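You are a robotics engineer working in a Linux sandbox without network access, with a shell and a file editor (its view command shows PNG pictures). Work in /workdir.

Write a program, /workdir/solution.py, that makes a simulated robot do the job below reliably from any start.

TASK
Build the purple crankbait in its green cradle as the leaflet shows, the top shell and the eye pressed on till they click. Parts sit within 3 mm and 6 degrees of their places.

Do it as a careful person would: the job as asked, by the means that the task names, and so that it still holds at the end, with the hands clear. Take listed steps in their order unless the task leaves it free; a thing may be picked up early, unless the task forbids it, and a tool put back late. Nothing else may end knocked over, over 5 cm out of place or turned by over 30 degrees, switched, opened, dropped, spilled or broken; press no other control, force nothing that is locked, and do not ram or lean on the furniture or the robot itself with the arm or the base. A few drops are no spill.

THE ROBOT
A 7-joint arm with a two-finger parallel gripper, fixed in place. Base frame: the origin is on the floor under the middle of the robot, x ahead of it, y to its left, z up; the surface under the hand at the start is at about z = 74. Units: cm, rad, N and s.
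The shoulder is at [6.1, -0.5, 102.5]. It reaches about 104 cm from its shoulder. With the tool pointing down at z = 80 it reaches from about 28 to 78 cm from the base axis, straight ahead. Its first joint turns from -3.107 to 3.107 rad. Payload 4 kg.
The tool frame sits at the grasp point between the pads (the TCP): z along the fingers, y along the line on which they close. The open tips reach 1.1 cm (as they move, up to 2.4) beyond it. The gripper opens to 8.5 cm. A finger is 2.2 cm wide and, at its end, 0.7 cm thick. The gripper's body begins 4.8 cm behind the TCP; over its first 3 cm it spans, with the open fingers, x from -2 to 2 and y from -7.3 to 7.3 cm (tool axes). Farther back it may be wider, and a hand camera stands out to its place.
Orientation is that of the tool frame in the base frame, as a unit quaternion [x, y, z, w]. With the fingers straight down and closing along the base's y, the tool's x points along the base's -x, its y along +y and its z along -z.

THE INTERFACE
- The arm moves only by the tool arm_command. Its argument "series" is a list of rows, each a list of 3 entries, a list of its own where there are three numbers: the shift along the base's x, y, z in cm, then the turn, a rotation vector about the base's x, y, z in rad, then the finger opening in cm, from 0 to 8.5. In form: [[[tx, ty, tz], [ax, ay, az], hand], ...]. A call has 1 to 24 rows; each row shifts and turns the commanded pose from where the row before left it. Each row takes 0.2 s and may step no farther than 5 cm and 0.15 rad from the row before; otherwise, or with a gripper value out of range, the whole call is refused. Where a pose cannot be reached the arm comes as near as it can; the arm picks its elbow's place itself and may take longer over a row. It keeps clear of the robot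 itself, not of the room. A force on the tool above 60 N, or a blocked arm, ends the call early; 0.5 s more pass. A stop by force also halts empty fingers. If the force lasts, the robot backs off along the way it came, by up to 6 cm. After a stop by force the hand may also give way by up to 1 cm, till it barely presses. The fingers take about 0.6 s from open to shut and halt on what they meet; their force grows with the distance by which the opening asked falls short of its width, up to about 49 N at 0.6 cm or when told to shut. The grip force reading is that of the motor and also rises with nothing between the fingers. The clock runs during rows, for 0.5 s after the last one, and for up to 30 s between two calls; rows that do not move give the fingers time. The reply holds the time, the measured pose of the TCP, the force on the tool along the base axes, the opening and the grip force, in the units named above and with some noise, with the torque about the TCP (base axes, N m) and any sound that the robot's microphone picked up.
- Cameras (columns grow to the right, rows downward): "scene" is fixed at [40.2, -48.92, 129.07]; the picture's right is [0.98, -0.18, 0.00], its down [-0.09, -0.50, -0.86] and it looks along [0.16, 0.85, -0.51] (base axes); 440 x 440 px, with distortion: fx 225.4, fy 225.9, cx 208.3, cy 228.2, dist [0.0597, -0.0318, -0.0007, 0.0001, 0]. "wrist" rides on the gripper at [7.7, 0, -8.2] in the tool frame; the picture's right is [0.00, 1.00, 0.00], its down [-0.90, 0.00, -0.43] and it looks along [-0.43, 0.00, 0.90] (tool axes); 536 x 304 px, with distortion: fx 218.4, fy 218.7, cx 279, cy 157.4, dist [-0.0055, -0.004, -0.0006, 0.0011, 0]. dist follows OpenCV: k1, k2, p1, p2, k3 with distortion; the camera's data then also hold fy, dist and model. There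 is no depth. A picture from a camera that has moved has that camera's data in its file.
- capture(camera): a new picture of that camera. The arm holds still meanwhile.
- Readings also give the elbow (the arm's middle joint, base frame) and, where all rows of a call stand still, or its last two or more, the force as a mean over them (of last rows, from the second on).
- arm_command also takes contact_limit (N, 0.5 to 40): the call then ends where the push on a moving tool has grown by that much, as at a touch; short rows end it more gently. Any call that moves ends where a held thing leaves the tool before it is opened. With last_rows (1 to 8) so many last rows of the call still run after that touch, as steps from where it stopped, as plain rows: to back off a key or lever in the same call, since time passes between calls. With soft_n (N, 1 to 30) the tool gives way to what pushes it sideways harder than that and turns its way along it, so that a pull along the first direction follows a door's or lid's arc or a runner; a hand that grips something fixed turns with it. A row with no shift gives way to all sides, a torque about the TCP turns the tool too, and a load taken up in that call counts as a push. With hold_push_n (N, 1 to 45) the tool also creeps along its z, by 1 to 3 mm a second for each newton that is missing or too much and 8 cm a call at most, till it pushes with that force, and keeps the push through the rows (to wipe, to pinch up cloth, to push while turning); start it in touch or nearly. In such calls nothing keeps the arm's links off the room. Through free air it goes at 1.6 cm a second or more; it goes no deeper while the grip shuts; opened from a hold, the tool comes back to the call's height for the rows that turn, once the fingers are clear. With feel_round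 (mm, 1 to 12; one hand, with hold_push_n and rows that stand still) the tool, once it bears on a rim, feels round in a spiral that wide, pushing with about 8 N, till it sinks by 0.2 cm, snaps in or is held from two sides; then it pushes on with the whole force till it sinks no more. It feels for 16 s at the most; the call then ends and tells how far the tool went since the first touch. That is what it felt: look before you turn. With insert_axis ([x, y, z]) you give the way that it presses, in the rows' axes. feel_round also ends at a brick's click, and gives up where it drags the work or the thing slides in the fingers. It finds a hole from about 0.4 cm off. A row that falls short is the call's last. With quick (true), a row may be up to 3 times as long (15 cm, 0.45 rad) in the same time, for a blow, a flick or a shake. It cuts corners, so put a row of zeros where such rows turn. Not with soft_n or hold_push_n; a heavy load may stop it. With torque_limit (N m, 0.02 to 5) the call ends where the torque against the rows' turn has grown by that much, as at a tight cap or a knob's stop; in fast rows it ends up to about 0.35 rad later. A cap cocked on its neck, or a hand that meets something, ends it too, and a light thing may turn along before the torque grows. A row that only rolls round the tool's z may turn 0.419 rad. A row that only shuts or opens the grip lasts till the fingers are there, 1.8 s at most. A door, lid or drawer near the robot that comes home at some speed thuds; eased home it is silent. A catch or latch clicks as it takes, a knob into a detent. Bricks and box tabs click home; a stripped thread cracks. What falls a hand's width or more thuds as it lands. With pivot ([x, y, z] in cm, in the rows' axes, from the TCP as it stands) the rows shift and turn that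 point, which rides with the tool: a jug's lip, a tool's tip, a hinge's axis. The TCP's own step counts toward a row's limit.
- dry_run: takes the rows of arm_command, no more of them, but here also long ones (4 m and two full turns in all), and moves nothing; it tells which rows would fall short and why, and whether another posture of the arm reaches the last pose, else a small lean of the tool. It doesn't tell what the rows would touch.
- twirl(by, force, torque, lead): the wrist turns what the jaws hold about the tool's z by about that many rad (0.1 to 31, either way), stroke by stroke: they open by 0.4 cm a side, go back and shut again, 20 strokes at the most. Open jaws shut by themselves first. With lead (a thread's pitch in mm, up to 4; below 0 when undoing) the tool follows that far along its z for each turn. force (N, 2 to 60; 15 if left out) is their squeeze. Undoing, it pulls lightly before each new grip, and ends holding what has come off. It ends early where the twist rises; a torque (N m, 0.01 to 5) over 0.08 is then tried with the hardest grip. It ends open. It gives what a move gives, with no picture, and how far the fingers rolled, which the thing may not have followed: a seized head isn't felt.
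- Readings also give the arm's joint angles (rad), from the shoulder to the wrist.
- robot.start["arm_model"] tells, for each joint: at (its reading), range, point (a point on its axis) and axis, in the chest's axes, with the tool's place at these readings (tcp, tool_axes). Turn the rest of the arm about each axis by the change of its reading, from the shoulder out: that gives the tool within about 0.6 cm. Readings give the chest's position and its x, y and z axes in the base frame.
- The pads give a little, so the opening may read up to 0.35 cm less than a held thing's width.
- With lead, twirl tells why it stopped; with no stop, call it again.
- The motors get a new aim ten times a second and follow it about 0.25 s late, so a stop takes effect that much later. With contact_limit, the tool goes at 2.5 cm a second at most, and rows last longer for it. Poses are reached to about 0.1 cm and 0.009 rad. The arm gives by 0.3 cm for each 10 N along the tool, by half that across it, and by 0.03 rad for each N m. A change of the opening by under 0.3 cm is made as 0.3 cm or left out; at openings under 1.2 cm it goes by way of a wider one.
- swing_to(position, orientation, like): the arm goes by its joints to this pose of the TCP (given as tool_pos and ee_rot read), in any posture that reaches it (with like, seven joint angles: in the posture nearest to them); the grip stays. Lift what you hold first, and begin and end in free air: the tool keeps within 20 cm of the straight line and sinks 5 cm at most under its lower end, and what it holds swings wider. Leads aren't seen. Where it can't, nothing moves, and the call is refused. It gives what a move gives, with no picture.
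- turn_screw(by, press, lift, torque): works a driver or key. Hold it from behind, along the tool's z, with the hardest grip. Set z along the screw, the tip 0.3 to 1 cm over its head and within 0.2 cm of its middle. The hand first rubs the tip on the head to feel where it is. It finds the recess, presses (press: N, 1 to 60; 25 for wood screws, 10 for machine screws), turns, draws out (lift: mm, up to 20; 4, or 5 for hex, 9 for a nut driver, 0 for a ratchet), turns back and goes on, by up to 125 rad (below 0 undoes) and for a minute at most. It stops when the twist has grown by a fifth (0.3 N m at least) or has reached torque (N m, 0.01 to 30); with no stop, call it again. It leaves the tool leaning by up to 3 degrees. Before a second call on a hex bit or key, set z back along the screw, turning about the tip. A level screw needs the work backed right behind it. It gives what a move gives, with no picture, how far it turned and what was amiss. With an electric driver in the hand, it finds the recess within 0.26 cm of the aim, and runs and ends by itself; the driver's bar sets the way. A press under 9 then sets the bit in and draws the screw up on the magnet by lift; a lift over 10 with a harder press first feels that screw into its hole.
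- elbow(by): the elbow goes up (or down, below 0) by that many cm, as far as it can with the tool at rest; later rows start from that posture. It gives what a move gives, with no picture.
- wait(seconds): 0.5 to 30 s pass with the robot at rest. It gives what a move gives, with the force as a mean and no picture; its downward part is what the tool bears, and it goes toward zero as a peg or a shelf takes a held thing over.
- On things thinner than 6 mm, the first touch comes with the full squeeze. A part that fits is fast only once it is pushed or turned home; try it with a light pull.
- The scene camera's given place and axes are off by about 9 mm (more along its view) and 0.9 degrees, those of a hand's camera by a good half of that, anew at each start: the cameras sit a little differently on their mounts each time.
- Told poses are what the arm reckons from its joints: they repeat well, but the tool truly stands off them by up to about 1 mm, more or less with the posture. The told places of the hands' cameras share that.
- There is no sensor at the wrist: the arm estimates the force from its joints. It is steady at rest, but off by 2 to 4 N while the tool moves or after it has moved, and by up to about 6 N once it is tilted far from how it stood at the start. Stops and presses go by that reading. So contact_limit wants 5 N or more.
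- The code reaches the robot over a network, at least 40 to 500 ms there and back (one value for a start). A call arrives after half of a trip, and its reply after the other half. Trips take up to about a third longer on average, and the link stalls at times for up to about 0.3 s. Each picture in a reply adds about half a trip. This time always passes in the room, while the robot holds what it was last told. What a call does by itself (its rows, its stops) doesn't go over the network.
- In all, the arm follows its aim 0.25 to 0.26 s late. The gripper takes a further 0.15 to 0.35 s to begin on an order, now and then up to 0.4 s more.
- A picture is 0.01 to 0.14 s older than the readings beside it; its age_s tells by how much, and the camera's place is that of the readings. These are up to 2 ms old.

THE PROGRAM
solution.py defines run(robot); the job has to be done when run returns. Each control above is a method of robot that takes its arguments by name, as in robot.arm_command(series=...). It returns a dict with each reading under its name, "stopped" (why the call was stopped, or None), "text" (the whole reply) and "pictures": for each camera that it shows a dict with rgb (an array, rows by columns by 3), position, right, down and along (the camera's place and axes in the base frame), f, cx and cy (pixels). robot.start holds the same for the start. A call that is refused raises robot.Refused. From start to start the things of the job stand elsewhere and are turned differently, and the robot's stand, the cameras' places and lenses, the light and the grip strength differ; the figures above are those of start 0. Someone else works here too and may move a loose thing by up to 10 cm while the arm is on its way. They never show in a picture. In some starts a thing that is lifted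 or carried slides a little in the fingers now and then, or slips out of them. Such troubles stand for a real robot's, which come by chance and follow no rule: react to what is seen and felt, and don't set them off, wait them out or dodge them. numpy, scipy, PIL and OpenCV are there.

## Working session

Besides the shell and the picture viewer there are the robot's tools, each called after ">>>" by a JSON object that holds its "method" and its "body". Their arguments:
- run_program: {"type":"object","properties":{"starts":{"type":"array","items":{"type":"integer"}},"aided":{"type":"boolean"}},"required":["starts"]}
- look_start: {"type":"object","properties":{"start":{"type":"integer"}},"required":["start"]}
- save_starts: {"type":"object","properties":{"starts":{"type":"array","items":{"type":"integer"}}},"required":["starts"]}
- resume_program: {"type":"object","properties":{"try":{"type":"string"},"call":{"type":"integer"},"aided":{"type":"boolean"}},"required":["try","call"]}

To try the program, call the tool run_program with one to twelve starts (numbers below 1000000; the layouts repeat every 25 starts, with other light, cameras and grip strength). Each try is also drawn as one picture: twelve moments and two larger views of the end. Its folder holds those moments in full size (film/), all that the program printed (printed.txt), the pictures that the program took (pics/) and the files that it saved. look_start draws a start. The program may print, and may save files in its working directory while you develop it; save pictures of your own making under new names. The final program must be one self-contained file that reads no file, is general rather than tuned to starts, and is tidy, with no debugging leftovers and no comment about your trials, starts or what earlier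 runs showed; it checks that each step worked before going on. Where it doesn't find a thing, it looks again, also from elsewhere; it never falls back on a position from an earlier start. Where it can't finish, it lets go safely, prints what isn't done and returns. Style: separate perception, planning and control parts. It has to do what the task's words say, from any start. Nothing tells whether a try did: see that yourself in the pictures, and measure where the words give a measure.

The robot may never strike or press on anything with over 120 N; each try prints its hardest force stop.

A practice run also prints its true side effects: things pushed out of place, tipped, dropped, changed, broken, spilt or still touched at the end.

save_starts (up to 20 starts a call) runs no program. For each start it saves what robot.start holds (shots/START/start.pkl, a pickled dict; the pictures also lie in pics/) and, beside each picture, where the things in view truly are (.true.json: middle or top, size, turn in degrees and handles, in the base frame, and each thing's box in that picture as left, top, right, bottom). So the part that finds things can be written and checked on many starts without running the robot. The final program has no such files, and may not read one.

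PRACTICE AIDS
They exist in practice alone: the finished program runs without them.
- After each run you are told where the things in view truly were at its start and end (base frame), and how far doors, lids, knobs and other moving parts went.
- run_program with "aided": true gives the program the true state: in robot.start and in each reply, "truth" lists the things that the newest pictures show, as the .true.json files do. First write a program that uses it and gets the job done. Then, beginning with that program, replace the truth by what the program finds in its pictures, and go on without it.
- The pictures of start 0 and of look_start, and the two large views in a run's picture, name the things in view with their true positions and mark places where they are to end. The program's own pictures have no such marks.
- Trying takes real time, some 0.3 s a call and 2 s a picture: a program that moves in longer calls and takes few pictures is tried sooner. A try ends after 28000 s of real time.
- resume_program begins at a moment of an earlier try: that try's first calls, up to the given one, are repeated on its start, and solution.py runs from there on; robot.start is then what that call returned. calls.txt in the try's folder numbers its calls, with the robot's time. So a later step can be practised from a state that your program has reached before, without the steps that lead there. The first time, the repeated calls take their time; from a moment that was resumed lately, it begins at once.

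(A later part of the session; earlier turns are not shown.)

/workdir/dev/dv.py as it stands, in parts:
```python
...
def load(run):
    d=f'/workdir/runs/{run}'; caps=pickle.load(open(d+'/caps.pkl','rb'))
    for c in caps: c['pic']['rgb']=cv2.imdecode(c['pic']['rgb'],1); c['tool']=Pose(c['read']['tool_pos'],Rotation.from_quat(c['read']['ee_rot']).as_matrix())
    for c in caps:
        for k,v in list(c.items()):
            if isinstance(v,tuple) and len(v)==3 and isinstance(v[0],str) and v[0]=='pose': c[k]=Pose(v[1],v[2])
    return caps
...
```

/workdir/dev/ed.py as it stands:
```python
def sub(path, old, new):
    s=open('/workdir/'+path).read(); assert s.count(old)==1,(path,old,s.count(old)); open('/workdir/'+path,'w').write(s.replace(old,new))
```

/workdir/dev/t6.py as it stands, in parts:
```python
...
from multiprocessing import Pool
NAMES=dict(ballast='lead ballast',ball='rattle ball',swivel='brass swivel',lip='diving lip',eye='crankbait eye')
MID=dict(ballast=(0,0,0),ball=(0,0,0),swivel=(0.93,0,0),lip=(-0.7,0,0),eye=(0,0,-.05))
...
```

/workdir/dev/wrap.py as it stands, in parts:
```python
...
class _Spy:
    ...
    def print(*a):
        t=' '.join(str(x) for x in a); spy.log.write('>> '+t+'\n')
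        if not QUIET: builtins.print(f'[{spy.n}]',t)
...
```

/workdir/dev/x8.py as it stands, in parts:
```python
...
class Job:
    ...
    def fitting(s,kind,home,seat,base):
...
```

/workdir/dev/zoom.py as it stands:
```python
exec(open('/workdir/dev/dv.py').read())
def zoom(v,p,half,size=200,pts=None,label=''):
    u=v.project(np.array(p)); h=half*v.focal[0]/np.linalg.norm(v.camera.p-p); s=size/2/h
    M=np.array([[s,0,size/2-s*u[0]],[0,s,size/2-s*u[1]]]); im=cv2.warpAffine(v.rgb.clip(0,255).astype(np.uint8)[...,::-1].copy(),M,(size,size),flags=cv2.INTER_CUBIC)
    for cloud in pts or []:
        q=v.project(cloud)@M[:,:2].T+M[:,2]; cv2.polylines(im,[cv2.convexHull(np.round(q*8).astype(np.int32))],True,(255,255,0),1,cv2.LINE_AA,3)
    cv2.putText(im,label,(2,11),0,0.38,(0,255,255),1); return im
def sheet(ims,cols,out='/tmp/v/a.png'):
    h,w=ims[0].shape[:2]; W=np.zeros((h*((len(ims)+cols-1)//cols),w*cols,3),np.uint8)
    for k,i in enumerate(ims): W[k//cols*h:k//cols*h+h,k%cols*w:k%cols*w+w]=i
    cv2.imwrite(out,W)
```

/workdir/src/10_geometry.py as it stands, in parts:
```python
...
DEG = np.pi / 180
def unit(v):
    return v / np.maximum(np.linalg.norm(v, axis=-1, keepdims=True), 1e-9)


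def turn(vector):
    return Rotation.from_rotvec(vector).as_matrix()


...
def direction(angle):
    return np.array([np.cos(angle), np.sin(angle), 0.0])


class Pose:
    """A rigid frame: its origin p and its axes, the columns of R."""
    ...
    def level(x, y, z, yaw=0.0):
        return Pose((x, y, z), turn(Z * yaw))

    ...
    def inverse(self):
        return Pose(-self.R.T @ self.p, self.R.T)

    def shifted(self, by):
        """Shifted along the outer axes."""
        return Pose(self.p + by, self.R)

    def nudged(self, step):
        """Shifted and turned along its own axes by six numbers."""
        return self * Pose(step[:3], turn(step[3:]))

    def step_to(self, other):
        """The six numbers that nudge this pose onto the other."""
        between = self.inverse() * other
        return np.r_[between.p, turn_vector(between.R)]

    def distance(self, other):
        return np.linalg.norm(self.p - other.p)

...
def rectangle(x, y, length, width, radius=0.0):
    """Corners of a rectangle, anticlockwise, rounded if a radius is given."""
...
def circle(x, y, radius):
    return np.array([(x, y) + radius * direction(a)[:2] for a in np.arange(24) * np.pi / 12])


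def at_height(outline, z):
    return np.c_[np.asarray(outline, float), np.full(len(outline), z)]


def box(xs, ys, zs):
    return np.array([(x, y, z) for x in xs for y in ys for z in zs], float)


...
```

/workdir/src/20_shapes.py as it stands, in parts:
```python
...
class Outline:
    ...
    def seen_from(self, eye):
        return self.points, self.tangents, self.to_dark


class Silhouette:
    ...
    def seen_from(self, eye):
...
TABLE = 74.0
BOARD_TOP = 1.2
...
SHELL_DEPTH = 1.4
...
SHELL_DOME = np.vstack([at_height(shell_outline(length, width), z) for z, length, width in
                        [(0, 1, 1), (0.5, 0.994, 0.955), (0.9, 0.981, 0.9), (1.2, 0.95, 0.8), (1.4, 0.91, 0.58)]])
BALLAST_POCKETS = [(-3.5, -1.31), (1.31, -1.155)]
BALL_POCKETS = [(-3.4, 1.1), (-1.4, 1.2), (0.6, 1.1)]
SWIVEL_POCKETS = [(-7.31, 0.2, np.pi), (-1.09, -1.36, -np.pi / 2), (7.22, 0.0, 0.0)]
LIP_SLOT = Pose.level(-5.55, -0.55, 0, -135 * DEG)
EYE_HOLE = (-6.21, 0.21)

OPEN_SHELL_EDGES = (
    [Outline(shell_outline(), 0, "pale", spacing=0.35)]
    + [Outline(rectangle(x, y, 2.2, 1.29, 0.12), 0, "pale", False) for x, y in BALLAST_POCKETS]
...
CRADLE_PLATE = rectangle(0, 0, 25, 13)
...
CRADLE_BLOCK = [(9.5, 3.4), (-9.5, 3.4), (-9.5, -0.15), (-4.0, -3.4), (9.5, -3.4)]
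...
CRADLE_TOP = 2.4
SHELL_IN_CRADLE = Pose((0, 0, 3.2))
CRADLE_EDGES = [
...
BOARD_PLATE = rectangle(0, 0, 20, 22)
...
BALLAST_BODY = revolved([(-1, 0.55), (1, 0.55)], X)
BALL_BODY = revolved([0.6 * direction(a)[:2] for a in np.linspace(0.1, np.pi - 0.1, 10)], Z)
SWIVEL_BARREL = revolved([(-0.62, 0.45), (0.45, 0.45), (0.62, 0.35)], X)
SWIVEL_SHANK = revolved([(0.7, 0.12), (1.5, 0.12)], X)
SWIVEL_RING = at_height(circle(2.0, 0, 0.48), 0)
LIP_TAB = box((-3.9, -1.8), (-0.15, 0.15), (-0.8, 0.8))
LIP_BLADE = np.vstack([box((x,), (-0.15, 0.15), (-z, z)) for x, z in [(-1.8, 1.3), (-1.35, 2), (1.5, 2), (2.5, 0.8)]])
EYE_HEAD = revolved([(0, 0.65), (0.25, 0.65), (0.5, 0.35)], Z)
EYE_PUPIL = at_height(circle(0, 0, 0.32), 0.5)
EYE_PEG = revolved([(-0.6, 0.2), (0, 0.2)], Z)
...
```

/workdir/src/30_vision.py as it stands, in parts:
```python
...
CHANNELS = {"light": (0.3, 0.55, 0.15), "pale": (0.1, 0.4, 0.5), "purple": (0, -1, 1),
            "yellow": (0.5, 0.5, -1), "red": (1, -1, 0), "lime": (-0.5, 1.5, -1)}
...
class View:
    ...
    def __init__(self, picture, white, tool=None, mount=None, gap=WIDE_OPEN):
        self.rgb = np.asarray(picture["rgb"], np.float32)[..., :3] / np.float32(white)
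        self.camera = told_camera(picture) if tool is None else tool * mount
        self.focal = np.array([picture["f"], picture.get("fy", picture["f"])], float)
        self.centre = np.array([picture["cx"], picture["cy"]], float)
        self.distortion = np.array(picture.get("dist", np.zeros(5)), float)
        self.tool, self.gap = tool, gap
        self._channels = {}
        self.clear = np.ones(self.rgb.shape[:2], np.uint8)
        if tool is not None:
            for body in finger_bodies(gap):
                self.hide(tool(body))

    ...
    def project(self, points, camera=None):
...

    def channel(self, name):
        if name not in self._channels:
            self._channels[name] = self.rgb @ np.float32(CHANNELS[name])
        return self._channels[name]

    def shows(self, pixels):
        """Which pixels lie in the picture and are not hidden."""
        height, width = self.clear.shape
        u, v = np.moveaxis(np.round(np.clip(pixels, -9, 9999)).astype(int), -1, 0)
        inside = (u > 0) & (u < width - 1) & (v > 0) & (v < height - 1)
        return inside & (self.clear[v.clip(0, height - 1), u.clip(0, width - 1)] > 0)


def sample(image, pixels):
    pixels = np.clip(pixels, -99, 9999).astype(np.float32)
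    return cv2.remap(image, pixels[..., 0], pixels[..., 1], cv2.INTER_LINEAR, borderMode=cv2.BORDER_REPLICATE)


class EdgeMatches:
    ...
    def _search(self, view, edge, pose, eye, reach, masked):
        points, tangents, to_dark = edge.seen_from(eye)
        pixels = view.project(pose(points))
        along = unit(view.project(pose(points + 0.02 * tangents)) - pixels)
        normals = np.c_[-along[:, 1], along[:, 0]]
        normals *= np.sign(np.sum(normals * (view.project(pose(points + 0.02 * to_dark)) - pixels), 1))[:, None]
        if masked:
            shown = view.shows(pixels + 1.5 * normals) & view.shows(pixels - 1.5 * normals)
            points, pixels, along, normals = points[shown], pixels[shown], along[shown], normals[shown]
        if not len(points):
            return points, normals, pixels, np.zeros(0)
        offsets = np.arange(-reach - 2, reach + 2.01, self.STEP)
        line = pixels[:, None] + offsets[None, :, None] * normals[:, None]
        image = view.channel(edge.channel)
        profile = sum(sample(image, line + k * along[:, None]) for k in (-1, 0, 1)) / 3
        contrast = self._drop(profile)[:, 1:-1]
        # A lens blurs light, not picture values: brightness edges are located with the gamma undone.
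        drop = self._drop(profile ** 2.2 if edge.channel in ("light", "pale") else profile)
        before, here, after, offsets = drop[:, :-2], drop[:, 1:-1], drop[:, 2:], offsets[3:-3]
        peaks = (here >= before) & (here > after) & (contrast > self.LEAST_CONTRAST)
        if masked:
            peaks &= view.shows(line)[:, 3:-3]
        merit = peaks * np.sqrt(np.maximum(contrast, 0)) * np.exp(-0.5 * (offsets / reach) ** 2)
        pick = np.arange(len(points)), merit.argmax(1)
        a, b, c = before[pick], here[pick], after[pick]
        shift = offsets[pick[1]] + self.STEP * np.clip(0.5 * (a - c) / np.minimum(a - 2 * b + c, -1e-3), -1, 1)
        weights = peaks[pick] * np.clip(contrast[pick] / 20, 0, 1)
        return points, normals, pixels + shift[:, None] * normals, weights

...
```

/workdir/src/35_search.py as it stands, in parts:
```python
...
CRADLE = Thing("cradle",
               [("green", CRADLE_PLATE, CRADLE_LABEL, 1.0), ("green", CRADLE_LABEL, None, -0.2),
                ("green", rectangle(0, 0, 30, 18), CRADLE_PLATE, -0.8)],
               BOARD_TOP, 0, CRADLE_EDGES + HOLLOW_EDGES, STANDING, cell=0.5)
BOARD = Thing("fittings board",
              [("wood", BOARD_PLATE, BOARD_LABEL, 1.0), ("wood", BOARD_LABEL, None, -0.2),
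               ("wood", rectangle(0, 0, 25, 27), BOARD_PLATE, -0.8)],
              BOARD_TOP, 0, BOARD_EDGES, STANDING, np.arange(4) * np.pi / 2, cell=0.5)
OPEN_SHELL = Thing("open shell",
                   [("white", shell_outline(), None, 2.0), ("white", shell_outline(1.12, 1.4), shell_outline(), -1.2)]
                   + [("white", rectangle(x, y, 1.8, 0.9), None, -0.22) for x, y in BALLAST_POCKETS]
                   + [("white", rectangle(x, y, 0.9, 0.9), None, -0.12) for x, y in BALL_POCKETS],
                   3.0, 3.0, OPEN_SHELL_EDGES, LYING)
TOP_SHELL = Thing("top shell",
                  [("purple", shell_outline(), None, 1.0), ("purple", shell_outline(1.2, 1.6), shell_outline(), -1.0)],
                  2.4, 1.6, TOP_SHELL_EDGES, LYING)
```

```bash
cd /workdir; cp -r src /tmp/src_before_job; cat > src/37_parts.py <<'EOF'


def placed(points, origins, axes):
    """Points of a shape at many poses at once."""
    return origins[:, None] + points @ np.swapaxes(axes, -1, -2)


def some_of(points, count):
    return points[np.linspace(0, len(points) - 1, count).astype(int)]


class Feature(Silhouette):
    """A convex piece of a fitting: it has a colour inside and a contour that stands out from any ground.

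    It counts in views whose way to the camera has an upward part within the range "seen".
    """

    def __init__(self, cloud, colour, channel, weight, bright=True, seen=(-1, 1)):
        super().__init__(cloud, channel, bright, np.clip(0.09 * np.ptp(cloud, axis=0).max(), 0.1, 0.25))
        self.colour, self.weight, self.seen = colour, weight, seen
        self.core = 0.3 * cloud.mean(0) + 0.7 * some_of(cloud, 16)

    def coloured(self, view, origins, axes):
        """For each pose, how far the inside has its colour, and whether it is in view."""
        pixels = view.project(placed(self.core, origins, axes))
        share = sample(view.likeness(self.colour), pixels).mean(1)
        return np.minimum(1.5 * share, 0.7 + 0.3 * share), view.shows(pixels).mean(1) > 0.7

    def outlined(self, view, origins, axes, typical):
        """For each pose, how far the picture has edges along the contour."""
        eye = typical.inverse()(view.camera.p)
        if not self.seen[0] <= unit(eye)[2] <= self.seen[1]:
            return 0
        points, tangents, to_dark = self.seen_from(eye)
        _, along, normals = view.project_edge(typical, points, tangents, to_dark)
        pixels = view.project(placed(points, origins, axes))
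        du, dv = (sample(image, pixels) for image in view.slopes())
        across, lengthwise = (du * d[:, :1] + dv * d[:, 1:] for d in (normals, along))
        if self.channel == "any":
            across, lengthwise = (np.sqrt(np.mean(d ** 2, -1) + 4 * np.var(d, -1)) for d in (across, lengthwise))
        else:
            across, lengthwise = -across @ CHANNELS[self.channel], abs(lengthwise @ CHANNELS[self.channel])
        return np.mean((across - lengthwise) / (np.hypot(across, lengthwise) + 0.05), 1)


class Sighting:
    """A pose at which a fitting may be, with a score from 0 to 1."""

    def __init__(self, score, pose):
        self.score, self.pose = score, pose


def best_first(sightings):
    return sorted(sightings, key=lambda sighting: -sighting.score)


class Kind:
    """One kind of fitting.

    width: between the fingers; bite: how far their tips go below its origin; depth: how far it
    enters its seat; axis: the one round which it is symmetric; rests: the ways it may lie, as
    (lean in degrees, headings); sure: the score above which close views truly show it.
    """

    def __init__(self, name, features, width, bite, depth, axis, rests, sure):
        self.name, self.features, self.sure = name, features, sure
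        self.width, self.bite, self.depth, self.axis = width, bite, depth, axis
        self.cloud = np.vstack([feature.cloud for feature in features])
        self.size = np.ptp(self.cloud, axis=0).max()
        self.rests = [[turn(Z * yaw * DEG) @ turn(lean * DEG) for yaw in yaws] for lean, yaws in rests]

    def scores(self, views, origins, axes, typical):
        """How well views show the part at each of many poses, all turned much like a typical one."""
        main, *others = self.features
        total, seen = 0, 0
        for view in views:
            colour, shown = main.coloured(view, origins, axes)
            shape = main.weight * main.outlined(view, origins, axes, typical)
            for feature in others:
                trust = 0.3 + 0.7 * feature.coloured(view, origins, axes)[0]
                shape = shape + feature.weight * trust * feature.outlined(view, origins, axes, typical)
            total, seen = total + shown * colour * (0.15 + shape), seen + shown
        return total / np.maximum(seen, 0.6 * len(views))

    def refine(self, views, guess, spread, rounds=9):
        """The best sighting near a guess; spread: shifts along and turns about the base's axes."""
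        rng, spread = np.random.default_rng(0), np.array(spread, float)
        mean, scatter = np.zeros(6), np.eye(6)
        for _ in range(rounds):
            steps = np.vstack([mean, rng.multivariate_normal(mean, scatter, 150)])
            origins, axes = guess.p + (steps * spread)[:, :3], turn((steps * spread)[:, 3:]) @ guess.R
            scores = self.scores(views, origins, axes, Pose(origins[0], axes[0]))
            best = np.argsort(0.004 * np.sum(steps ** 2, axis=1) - scores)[:15]
            mean, scatter = steps[best].mean(0), 0.3 * scatter + 0.7 * np.cov(steps[best].T)
        return Sighting(scores[0], Pose(origins[0], axes[0]))

    def check(self, views, pose):
        """The sighting of a part that is expected at a pose."""
        return self.refine(views, pose, [0.1, 0.1, 0.03, 0.02, 0.02, 0.05], 6)

    def search(self, views, ground, count=3):
        """The best sightings of a part that rests on any of many points."""
        rough = []
        for rest in self.rests:
            rough += self._resting(views, ground, rest, count)
        slack = 0.1 + 0.04 * self.size
        return best_first(self.refine(views, sighting.pose, [0.2, 0.2, slack, 0.8 * slack, 0.8 * slack, 0.2])
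                          for sighting in best_first(rough)[:3 * count + len(self.rests)] if sighting.score > 0.06)

    def _resting(self, views, ground, rest, count):
        """Rough sightings for one way of lying: two headings at each of the best separate places."""
        origins = ground - Z * (self.cloud @ rest[0].T)[:, 2].min()
        colour = np.max([self.features[0].coloured(view, origins, rest[0])[0] for view in views], 0)
        keep = np.argsort(-colour)[:min(np.count_nonzero(colour > 0.1), 30000)]
        if not len(keep):
            return []
        origins, found = origins[keep], []
        scores = np.array([self.scores(views, origins, axes, Pose(origins.mean(0), axes)) for axes in rest])
        for _ in range(count):
            near = np.linalg.norm(origins - origins[scores.max(0).argmax()], axis=1) < 1.5
            for _ in range(min(2, len(rest))):
                r, k = np.unravel_index(np.where(near, scores, -1).argmax(), scores.shape)
                found.append(Sighting(scores[r, k], Pose(origins[k], rest[r])))
                scores[np.ix_((r + np.arange(-3, 4)) % len(rest), near)] = -1
            scores[:, near] = -1
        return found

    def alike(self, pose):
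        """The poses that the part's symmetry makes equal to one, with y as level as it can be."""
        if self.axis is None:
            return [pose, pose.nudged(np.r_[0, 0, 0, np.pi * X])]
        axis = Z if self is BALL else pose.R @ self.axis
        if abs(axis[2]) > 0.95:
            axis, sides = Z * np.sign(axis[2]), [direction(yaw * DEG) for yaw in ROUND]
        else:
            sides = [unit(np.cross(up, axis)) for up in (Z, -Z)]
        own = np.array([self.axis, Y, np.cross(self.axis, Y)])
        return [Pose(pose.p, np.c_[axis, side, np.cross(axis, side)] @ own) for side in sides]


ROUND = range(0, 360, 15)
BALLAST = Kind("ballast", [Feature(BALLAST_BODY, "lead", "any", 1.0)],
               width=1.1, bite=0.3, depth=0.55, axis=X, rests=[(0 * Y, ROUND[:12]), (90 * Y, [0])], sure=0.47)
BALL = Kind("rattle ball", [Feature(BALL_BODY, "steel", "any", 0.6), Feature(0.6 * BALL_BODY, "steel", "light", 0.5)],
            width=1.2, bite=0.35, depth=0.6, axis=Z, rests=[(0 * Y, [0])], sure=0.44)
SWIVEL = Kind("swivel", [Feature(SWIVEL_BARREL, "brass", "yellow", 0.55), Feature(SWIVEL_SHANK, "steel", "any", 0.2),
                         Feature(SWIVEL_RING, "steel", "any", 0.25)],
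              width=0.9, bite=0.25, depth=0.45, axis=X, rests=[(0 * Y, ROUND)], sure=0.4)
LIP = Kind("diving lip", [Feature(LIP_BLADE, "lime", "lime", 0.7), Feature(LIP_TAB, "lime", "lime", 0.3)],
           width=0.3, bite=0.0, depth=0.8, axis=None, rests=[(roll * X, ROUND) for roll in (0, 90, 45, -45)], sure=0.45)
EYE = Kind("eye", [Feature(EYE_HEAD, "red", "red", 0.6), Feature(EYE_PEG, "steel", "any", 0.3, seen=(-1, 0.5)),
                   Feature(EYE_PUPIL, "black", "red", 0.3, False, (0.3, 1))],
           width=1.3, bite=0.1, depth=0.6, axis=Z,
           rests=[(0 * Y, [0]), (49 * Y, ROUND), (90 * Y, ROUND), (180 * Y, [0])], sure=0.33)

# Where the fittings wait on their board, and their seats in the lure, in the leaflet's order.
QUARTER = np.pi / 2
HOMES = ([(BALLAST, Pose.level(x, 5, 2.65, QUARTER)) for x in (-6, -1)]
         + [(BALL, Pose.level(x, -7.2, 2.5, QUARTER)) for x in (-6, -1, 4)]
         + [(SWIVEL, Pose.level(x, -2.6, 2.55, QUARTER)) for x in (-6, -1, 4)]
         + [(LIP, Pose.level(5.5, 6.9, 3.2, QUARTER)), (EYE, Pose.level(8, -5, 2.4, QUARTER))])
SEATS = {BALLAST: [Pose.level(x, y, 0) for x, y in BALLAST_POCKETS],
         BALL: [Pose.level(x, y, 0) for x, y in BALL_POCKETS],
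         SWIVEL: [Pose.level(x, y, 0, yaw) for x, y, yaw in SWIVEL_POCKETS],
         LIP: [LIP_SLOT * Pose((4.02, 0, 0))],
         EYE: [Pose((*EYE_HOLE, SHELL_DEPTH))]}
STANDS = {BALLAST: (1.8, 0.6, 2.1), BALL: (0.8, 0.8, 2.1), SWIVEL: (1.1, 0.5, 2.1),
          LIP: (2.6, 1.2, 2.2), EYE: (2.0, 0.75, 2.4)}
BOARD_SOLIDS = [at_height(BOARD_PLATE, BOARD_TOP)] + [
    at_height(rectangle(*home.p[:2], STANDS[kind][1], STANDS[kind][0]), STANDS[kind][2]) for kind, home in HOMES]
EOF
cat > src/38_site.py <<'EOF'


class Part:
    """A fitting. It is at its home on the board, astray where it was last known, or in a seat."""

    def __init__(self, kind, home):
        self.kind, self.home = kind, home
        self.astray = self.seat = None
        self.failed_grips = []


class Relief:
    """The height of the table and of convex solids on it, round a centre."""

    def __init__(self, solids, centre, radius, cell=0.05):
        self.origin, self.cell = centre[:2] - radius, cell
        self.heights = np.full([int(2 * radius / cell) + 1] * 2, TABLE, np.float32)
        for solid in sorted(solids, key=lambda solid: solid[:, 2].max()):
            cv2.fillConvexPoly(self.heights, cv2.convexHull(self._cells(solid)), float(solid[:, 2].max()))

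    def _cells(self, points):
        return np.round((points[..., :2] - self.origin) / self.cell).astype(np.int32)

    def under(self, points):
        cells = self._cells(points).clip(0, len(self.heights) - 1)
        return self.heights[cells[..., 1], cells[..., 0]]


class Site:
    """What is known of the work place: where the things are, and how far the job has come."""

    def __init__(self):
        self.at = {}
        self.parts = [Part(kind, home) for kind, home in HOMES]
        self.shell_seated = self.top_laid = self.top_pressed = self.eye_pressed = False

    @property
    def lure(self):
        """The shell by which the lure is seen."""
        return TOP_SHELL if self.top_laid else OPEN_SHELL

    def update(self, thing, pose):
        """Notes a thing's pose; what lies under the lure has gone along with it."""
        self.at[thing] = pose
        if thing is self.lure and self.shell_seated:
            self.at[OPEN_SHELL], self.at[CRADLE] = pose, pose * SHELL_IN_CRADLE.inverse()

    def pose_of(self, part):
        if part.seat is not None:
            return self.at[self.lure] * part.seat
        return part.astray or self.at[BOARD] * part.home

    def free_seats(self, kind):
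        return [seat for seat in SEATS[kind] if all(part.seat is not seat for part in self.parts)]

    def fixtures(self):
        """The big things, as convex solids."""
        shapes = {BOARD: BOARD_SOLIDS, CRADLE: CRADLE_SOLIDS, OPEN_SHELL: OPEN_SHELL_SOLIDS, TOP_SHELL: [SHELL_DOME]}
        return [pose(solid) for thing, pose in self.at.items() for solid in shapes[thing]]

    def obstacles(self, but=None):
        """All known solids, but for one part."""
        return self.fixtures() + [self.pose_of(part)(feature.cloud) for part in self.parts if part is not but
                                  for feature in part.kind.features]

    def ground(self, centre, radius, spacing):
        """Points on which a fallen part may lie."""
        steps = np.arange(-radius, radius, spacing)
        points = centre + box(steps, steps, (0,))
        points[:, 2] = Relief(self.fixtures(), centre, radius).under(points)
        return points[np.linalg.norm((points - centre)[:, :2], axis=1) < radius]

    def undone(self):
        """The steps that are still to do, in words."""
        steps = [("the open shell is not in the cradle", self.shell_seated)]
        steps += [(f"one {part.kind.name} is not in its seat", part.seat is not None) for part in self.parts]
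        steps += [("the top shell is not pressed on", self.top_pressed), ("the eye is not pressed in", self.eye_pressed)]
        return [words for words, done in steps if not done]
EOF
python - <<'EOF'
exec(open('/workdir/dev/ed.py').read())
sub('src/20_shapes.py','''
OPEN_SHELL_EDGES = (''','''PINS = [(-5.3, 0.9), (4.2, 0)]
OPEN_SHELL_SOLIDS = [SHELL_DOME * [1, 1, -1]] + [at_height(circle(x, y, 0.25), 0.5) for x, y in PINS]

OPEN_SHELL_EDGES = (''')
sub('src/20_shapes.py','''SHELL_IN_CRADLE = ''','''CRADLE_SOLIDS = [at_height(CRADLE_PLATE, BOARD_TOP), at_height(CRADLE_BLOCK, CRADLE_TOP)]
SHELL_IN_CRADLE = ''')
sub('src/30_vision.py','''        self._channels = {}
''','''        self._images = {}
''')
sub('src/30_vision.py','''    def channel(self, name):
        if name not in self._channels:
            self._channels[name] = self.rgb @ np.float32(CHANNELS[name])
        return self._channels[name]
''','''    def project_edge(self, pose, points, tangents, to_dark):
        """The pixels of edge points, with the edge's direction and the way to its dark side there."""
        pixels = self.project(pose(points))
        along = unit(self.project(pose(points + 0.02 * tangents)) - pixels)
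        normals = np.c_[-along[:, 1], along[:, 0]]
        normals *= np.sign(np.sum(normals * (self.project(pose(points + 0.02 * to_dark)) - pixels), 1))[:, None]
        return pixels, along, normals

    def _image(self, key, make):
        if key not in self._images:
            self._images[key] = make()
        return self._images[key]

    def channel(self, name):
        return self._image(("channel", name), lambda: self.rgb @ np.float32(CHANNELS[name]))

    def likeness(self, colour):
        return self._image(("colour", colour), lambda: np.float32(likeness(self.rgb, colour)))

    def slopes(self):
        """How the logarithm of the colour changes along the columns and along the rows."""
        return self._image("slopes", lambda: np.gradient(np.log(cv2.GaussianBlur(self.rgb, (0, 0), 0.8) + 15),
                                                         axis=(1, 0)))
''')
sub('src/30_vision.py','''        pixels = view.project(pose(points))
        along = unit(view.project(pose(points + 0.02 * tangents)) - pixels)
        normals = np.c_[-along[:, 1], along[:, 0]]
        normals *= np.sign(np.sum(normals * (view.project(pose(points + 0.02 * to_dark)) - pixels), 1))[:, None]
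        if masked''','''        pixels, along, normals = view.project_edge(pose, points, tangents, to_dark)
        if masked''')
EOF
cat > dev/t7.py <<'EOF'
# scores of parts at homes (pick views) and at seats (seated views) in the 011 data
exec(open('/workdir/dev/dv.py').read())
from multiprocessing import Pool
from collections import defaultdict
K={k.name:k for k in SEATS}
def job(s):
    caps=load(f'011_start{s}'); out=[]; n=0
    for i,c in enumerate(caps):
        w,_,name=c.get('tag','').partition(' ')
        if name not in K or 'fit' not in c: continue
        v=view(c); kind=K[name]
        if w=='pick':
            for j,(k,home) in enumerate(HOMES):
                if k is not kind: continue
                d=home.p[0]-c['home'].p[0]
                if abs(d)<.1 or -6<d<0:
                    f=k.check([v],c['fit']*home); out.append((('home' if abs(d)<.1 else 'empty home',name),s,f.score,(c['fit']*home).step_to(f.pose)[:2]))
        if w=='seated':
            seat=min(SEATS[kind],key=lambda p:p.distance(c['seat']))
            f=kind.check([v],c['fit']*seat); out.append((('seat',name),s,f.score,(c['fit']*seat).step_to(f.pose)[:2]))
    c=next((c for c in caps if c.get('tag')=='seated open shell' and 'fit' in c),None)
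    if c:
        for k in (BALLAST,BALL,SWIVEL,LIP):
            for seat in SEATS[k]: out.append((('empty seat',k.name),s,k.check([view(c)],c['fit']*seat).score,np.zeros(2)))
    return out
D=defaultdict(list)
for key,s,sc,e in sum(Pool(2).map(job,range(12)),[]): D[key].append((sc,*e,s))
for key in sorted(D):
    a=np.array(sorted(D[key])); print(key,len(a),'low',a[:3,0],a[:3,3],'med %.2f'%np.median(a[:,0]),'high',a[-2:,0],'off',a[:,1:3].mean(0),a[:,1:3].std(0))
EOF
OMP_NUM_THREADS=1 python dev/t7.py; grep -h -B1 -A0 "seated" /dev/null; grep -h -m1 ">>    touch" runs/011_*/log.txt runs/014_*/log.txt | cut -c1-60 | tr '\n' ' '
```

```text
('empty home', 'ballast') 12 low [0. 0. 0.] [ 2.  3. 11.] med 0.00 high [0. 0.] off [-0.     0.004] [0.002 0.   ]
('empty home', 'rattle ball') 24 low [0. 0. 0.] [2. 3. 3.] med 0.00 high [0.002 0.002] off [-0.     0.002] [0.008 0.005]
('empty home', 'swivel') 24 low [0. 0. 0.] [ 1. 10.  3.] med 0.00 high [0.004 0.021] off [ 0.    -0.008] [0.004 0.036]
('empty seat', 'ballast') 24 low [0.221 0.363 0.374] [2. 1. 7.] med 0.47 high [0.666 0.675] off [0. 0.] [0. 0.]
('empty seat', 'diving lip') 12 low [0. 0. 0.] [0. 1. 2.] med 0.00 high [0. 0.] off [0. 0.] [0. 0.]
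('empty seat', 'rattle ball') 36 low [0.16  0.178 0.204] [ 2. 10.  7.] med 0.35 high [0.592 0.632] off [0. 0.] [0. 0.]
('empty seat', 'swivel') 36 low [0. 0. 0.] [0. 0. 0.] med 0.00 high [0. 0.] off [0. 0.] [0. 0.]
('home', 'ballast') 24 low [0.66  0.674 0.686] [4. 8. 6.] med 0.72 high [0.752 0.758] off [-0.046  0.009] [0.012 0.011]
('home', 'diving lip') 12 low [0.624 0.644 0.675] [7. 8. 0.] med 0.72 high [0.765 0.77 ] off [-0.026 -0.022] [0.04  0.029]
('home', 'eye') 10 low [0.601 0.619 0.628] [8. 4. 3.] med 0.66 high [0.681 0.684] off [-0.008 -0.02 ] [0.013 0.01 ]
('home', 'rattle ball') 36 low [0.533 0.542 0.545] [2. 1. 5.] med 0.58 high [0.622 0.635] off [-0.111 -0.023] [0.021 0.024]
('home', 'swivel') 36 low [0.521 0.526 0.538] [4. 4. 6.] med 0.56 high [0.638 0.642] off [0.019 0.004] [0.032 0.014]
('seat', 'ballast') 23 low [0.696 0.721 0.728] [2. 3. 6.] med 0.76 high [0.787 0.794] off [0.002 0.006] [0.033 0.041]
('seat', 'diving lip') 12 low [0.283 0.428 0.609] [ 5.  4. 10.] med 0.63 high [0.663 0.672] off [0.048 0.008] [0.089 0.057]
('seat', 'eye') 10 low [0.566 0.613 0.616] [1. 8. 2.] med 0.62 high [0.66  0.675] off [0.019 0.019] [0.068 0.042]
('seat', 'rattle ball') 36 low [0.469 0.542 0.562] [10.  5.  0.] med 0.62 high [0.69  0.721] off [0.005 0.011] [0.122 0.121]
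('seat', 'swivel') 34 low [0.59  0.592 0.595] [9. 3. 4.] med 0.64 high [0.676 0.679] off [0.025 0.007] [0.04  0.044]
>>    touch True [ 0.033  0.008 -0.023] >>    touch True [-0.056  0.07  -0.019] >>    touch True [ 0.062 -0.004 -0.012] >>    touch True [ 0.042 -0.057 -0.071] >>    touch True [ 0.069 -0.039  0.002] >>    touch True [ 0.014  0.007 -0.07 ] >>    touch True [ 0.031 -0.061 -0.072] >>    touch True [ 0.005 -0.086 -0.008] >>    touch True [ 0.013  0.021 -0.06 ] >>    touch True [ 0.048 -0.009 -0.016] >>    touch True [-0.003  0.067 -0.07 ] >>    touch True [ 0.012 -0.017 -0.083] >>    touch True [ 0.031  0.073 -0.064] >>    touch True [-0.004 -0.026 -0.055] >>    touch True [ 0.001  0.005 -0.048] >>    touch True [ 0.039 -0.031 -0.062] >>    touch True [ 0.013 -0.053 -0.054] >>    touch True [-0.003  0.017 -0.066] >>    touch True [ 0.054  0.017 -0.042] >>    touch True [ 0.01  -0.013 -0.057] 
```

```bash
cd /workdir; python - <<'EOF'
exec(open('/workdir/dev/ed.py').read())
sub('src/37_parts.py','''    def refine(self, views, guess, spread, rounds=9):
        """The best sighting near a guess; spread: shifts along and turns about the base's axes."""
        rng, spread = np.random.default_rng(0), np.array(spread, float)
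''','''    def refine(self, views, guess, spread, rounds=9, basis=np.eye(3)):
        """The best sighting near a guess; spread: shifts along and turns about the axes of a basis."""
        rng, scale = np.random.default_rng(0), np.diag(spread) @ np.kron(np.eye(2), basis.T)
''')
sub('src/37_parts.py','''guess.p + (steps * spread)[:, :3], turn((steps * spread)[:, 3:]) @ guess.R''','''guess.p + (steps @ scale)[:, :3], turn((steps @ scale)[:, 3:]) @ guess.R''')
sub('src/37_parts.py','''view.shows(pixels).mean(1) > 0.7''','''view.shows(pixels).mean(1) > 0.4''')
EOF
cat > dev/t8.py <<'EOF'
exec(open('/workdir/dev/zoom.py').read())
from multiprocessing import Pool
from collections import defaultdict
K={k.name:k for k in SEATS}
def job(s):
    caps=load(f'011_start{s}'); out=[]
    for i,c in enumerate(caps):
        w,_,name=c.get('tag','').partition(' ')
        if name not in K or w not in('hand','gripped'): continue
        v=view(c); v.clear[:]=1; kind=K[name]; H=c['H']*Pose((3.9*(kind is LIP),0,0)); T=c['tool']
        f=kind.refine([v],T*H.shifted(.15*X),[.2,0.02,0,0,0,0],basis=T.R); e=(T.inverse()*f.pose).p-H.p
        out.append(((w,name),s,f.score,e[0],zoom(v,f.pose.p,4.5 if kind is LIP else 2.5,130,[f.pose(x.cloud) for x in kind.features],f'{s} {e[0]:.2f}')))
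    return out
D=defaultdict(list); I=defaultdict(list)
for key,s,sc,e,im in sum(Pool(2).map(job,range(12)),[]): D[key].append((e,sc,s)); I[key].append(im)
for key in sorted(D):
    a=np.array(sorted(D[key])); print(key,len(a),'x med %.3f mad %.3f'%(np.median(a[:,0]),np.median(abs(a[:,0]-np.median(a[:,0])))),a[:3,0],a[-3:,0],a[-3:,2],'score',np.sort(a[:,1])[[0,1,len(a)//2]])
sheet(sum((I['hand',n][::max(1,len(I['hand',n])//10)][:10] for n in K),[]),10)
EOF
mkdir -p /tmp/v; OMP_NUM_THREADS=1 python dev/t8.py
```

```text
('gripped', 'ballast') 24 x med 0.006 mad 0.038 [-0.133 -0.115 -0.083] [0.052 0.058 0.122] [7. 3. 8.] score [0.371 0.404 0.47 ]
('gripped', 'diving lip') 12 x med 0.086 mad 0.073 [-0.076 -0.074 -0.025] [0.186 0.217 0.233] [4. 9. 5.] score [0.48  0.505 0.556]
('gripped', 'eye') 10 x med -0.017 mad 0.019 [-0.07  -0.041 -0.037] [-0.     0.005  0.018] [10.  8.  2.] score [0.447 0.452 0.528]
('gripped', 'rattle ball') 36 x med -0.118 mad 0.056 [-0.372 -0.342 -0.335] [-0.034 -0.02   0.06 ] [9. 6. 4.] score [0.13  0.149 0.214]
('gripped', 'swivel') 36 x med 0.015 mad 0.053 [-0.147 -0.134 -0.121] [0.1   0.104 0.111] [1. 6. 5.] score [0.408 0.415 0.477]
('hand', 'ballast') 23 x med -0.086 mad 0.056 [-0.273 -0.237 -0.196] [-0.018 -0.013 -0.005] [6. 8. 1.] score [0.435 0.438 0.506]
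('hand', 'diving lip') 12 x med 0.077 mad 0.075 [-0.018 -0.012  0.039] [0.224 0.241 0.549] [ 9. 11.  5.] score [0.313 0.44  0.555]
('hand', 'eye') 10 x med -0.040 mad 0.011 [-0.064 -0.055 -0.049] [-0.021 -0.017 -0.017] [ 7. 11.  1.] score [0.433 0.441 0.524]
('hand', 'rattle ball') 36 x med -0.084 mad 0.039 [-0.202 -0.197 -0.177] [0.811 1.224 1.37 ] [ 9.  9. 10.] score [0.102 0.12  0.192]
('hand', 'swivel') 34 x med -0.012 mad 0.038 [-0.193 -0.164 -0.126] [0.032 0.037 0.038] [6. 1. 9.] score [0.335 0.403 0.496]
```

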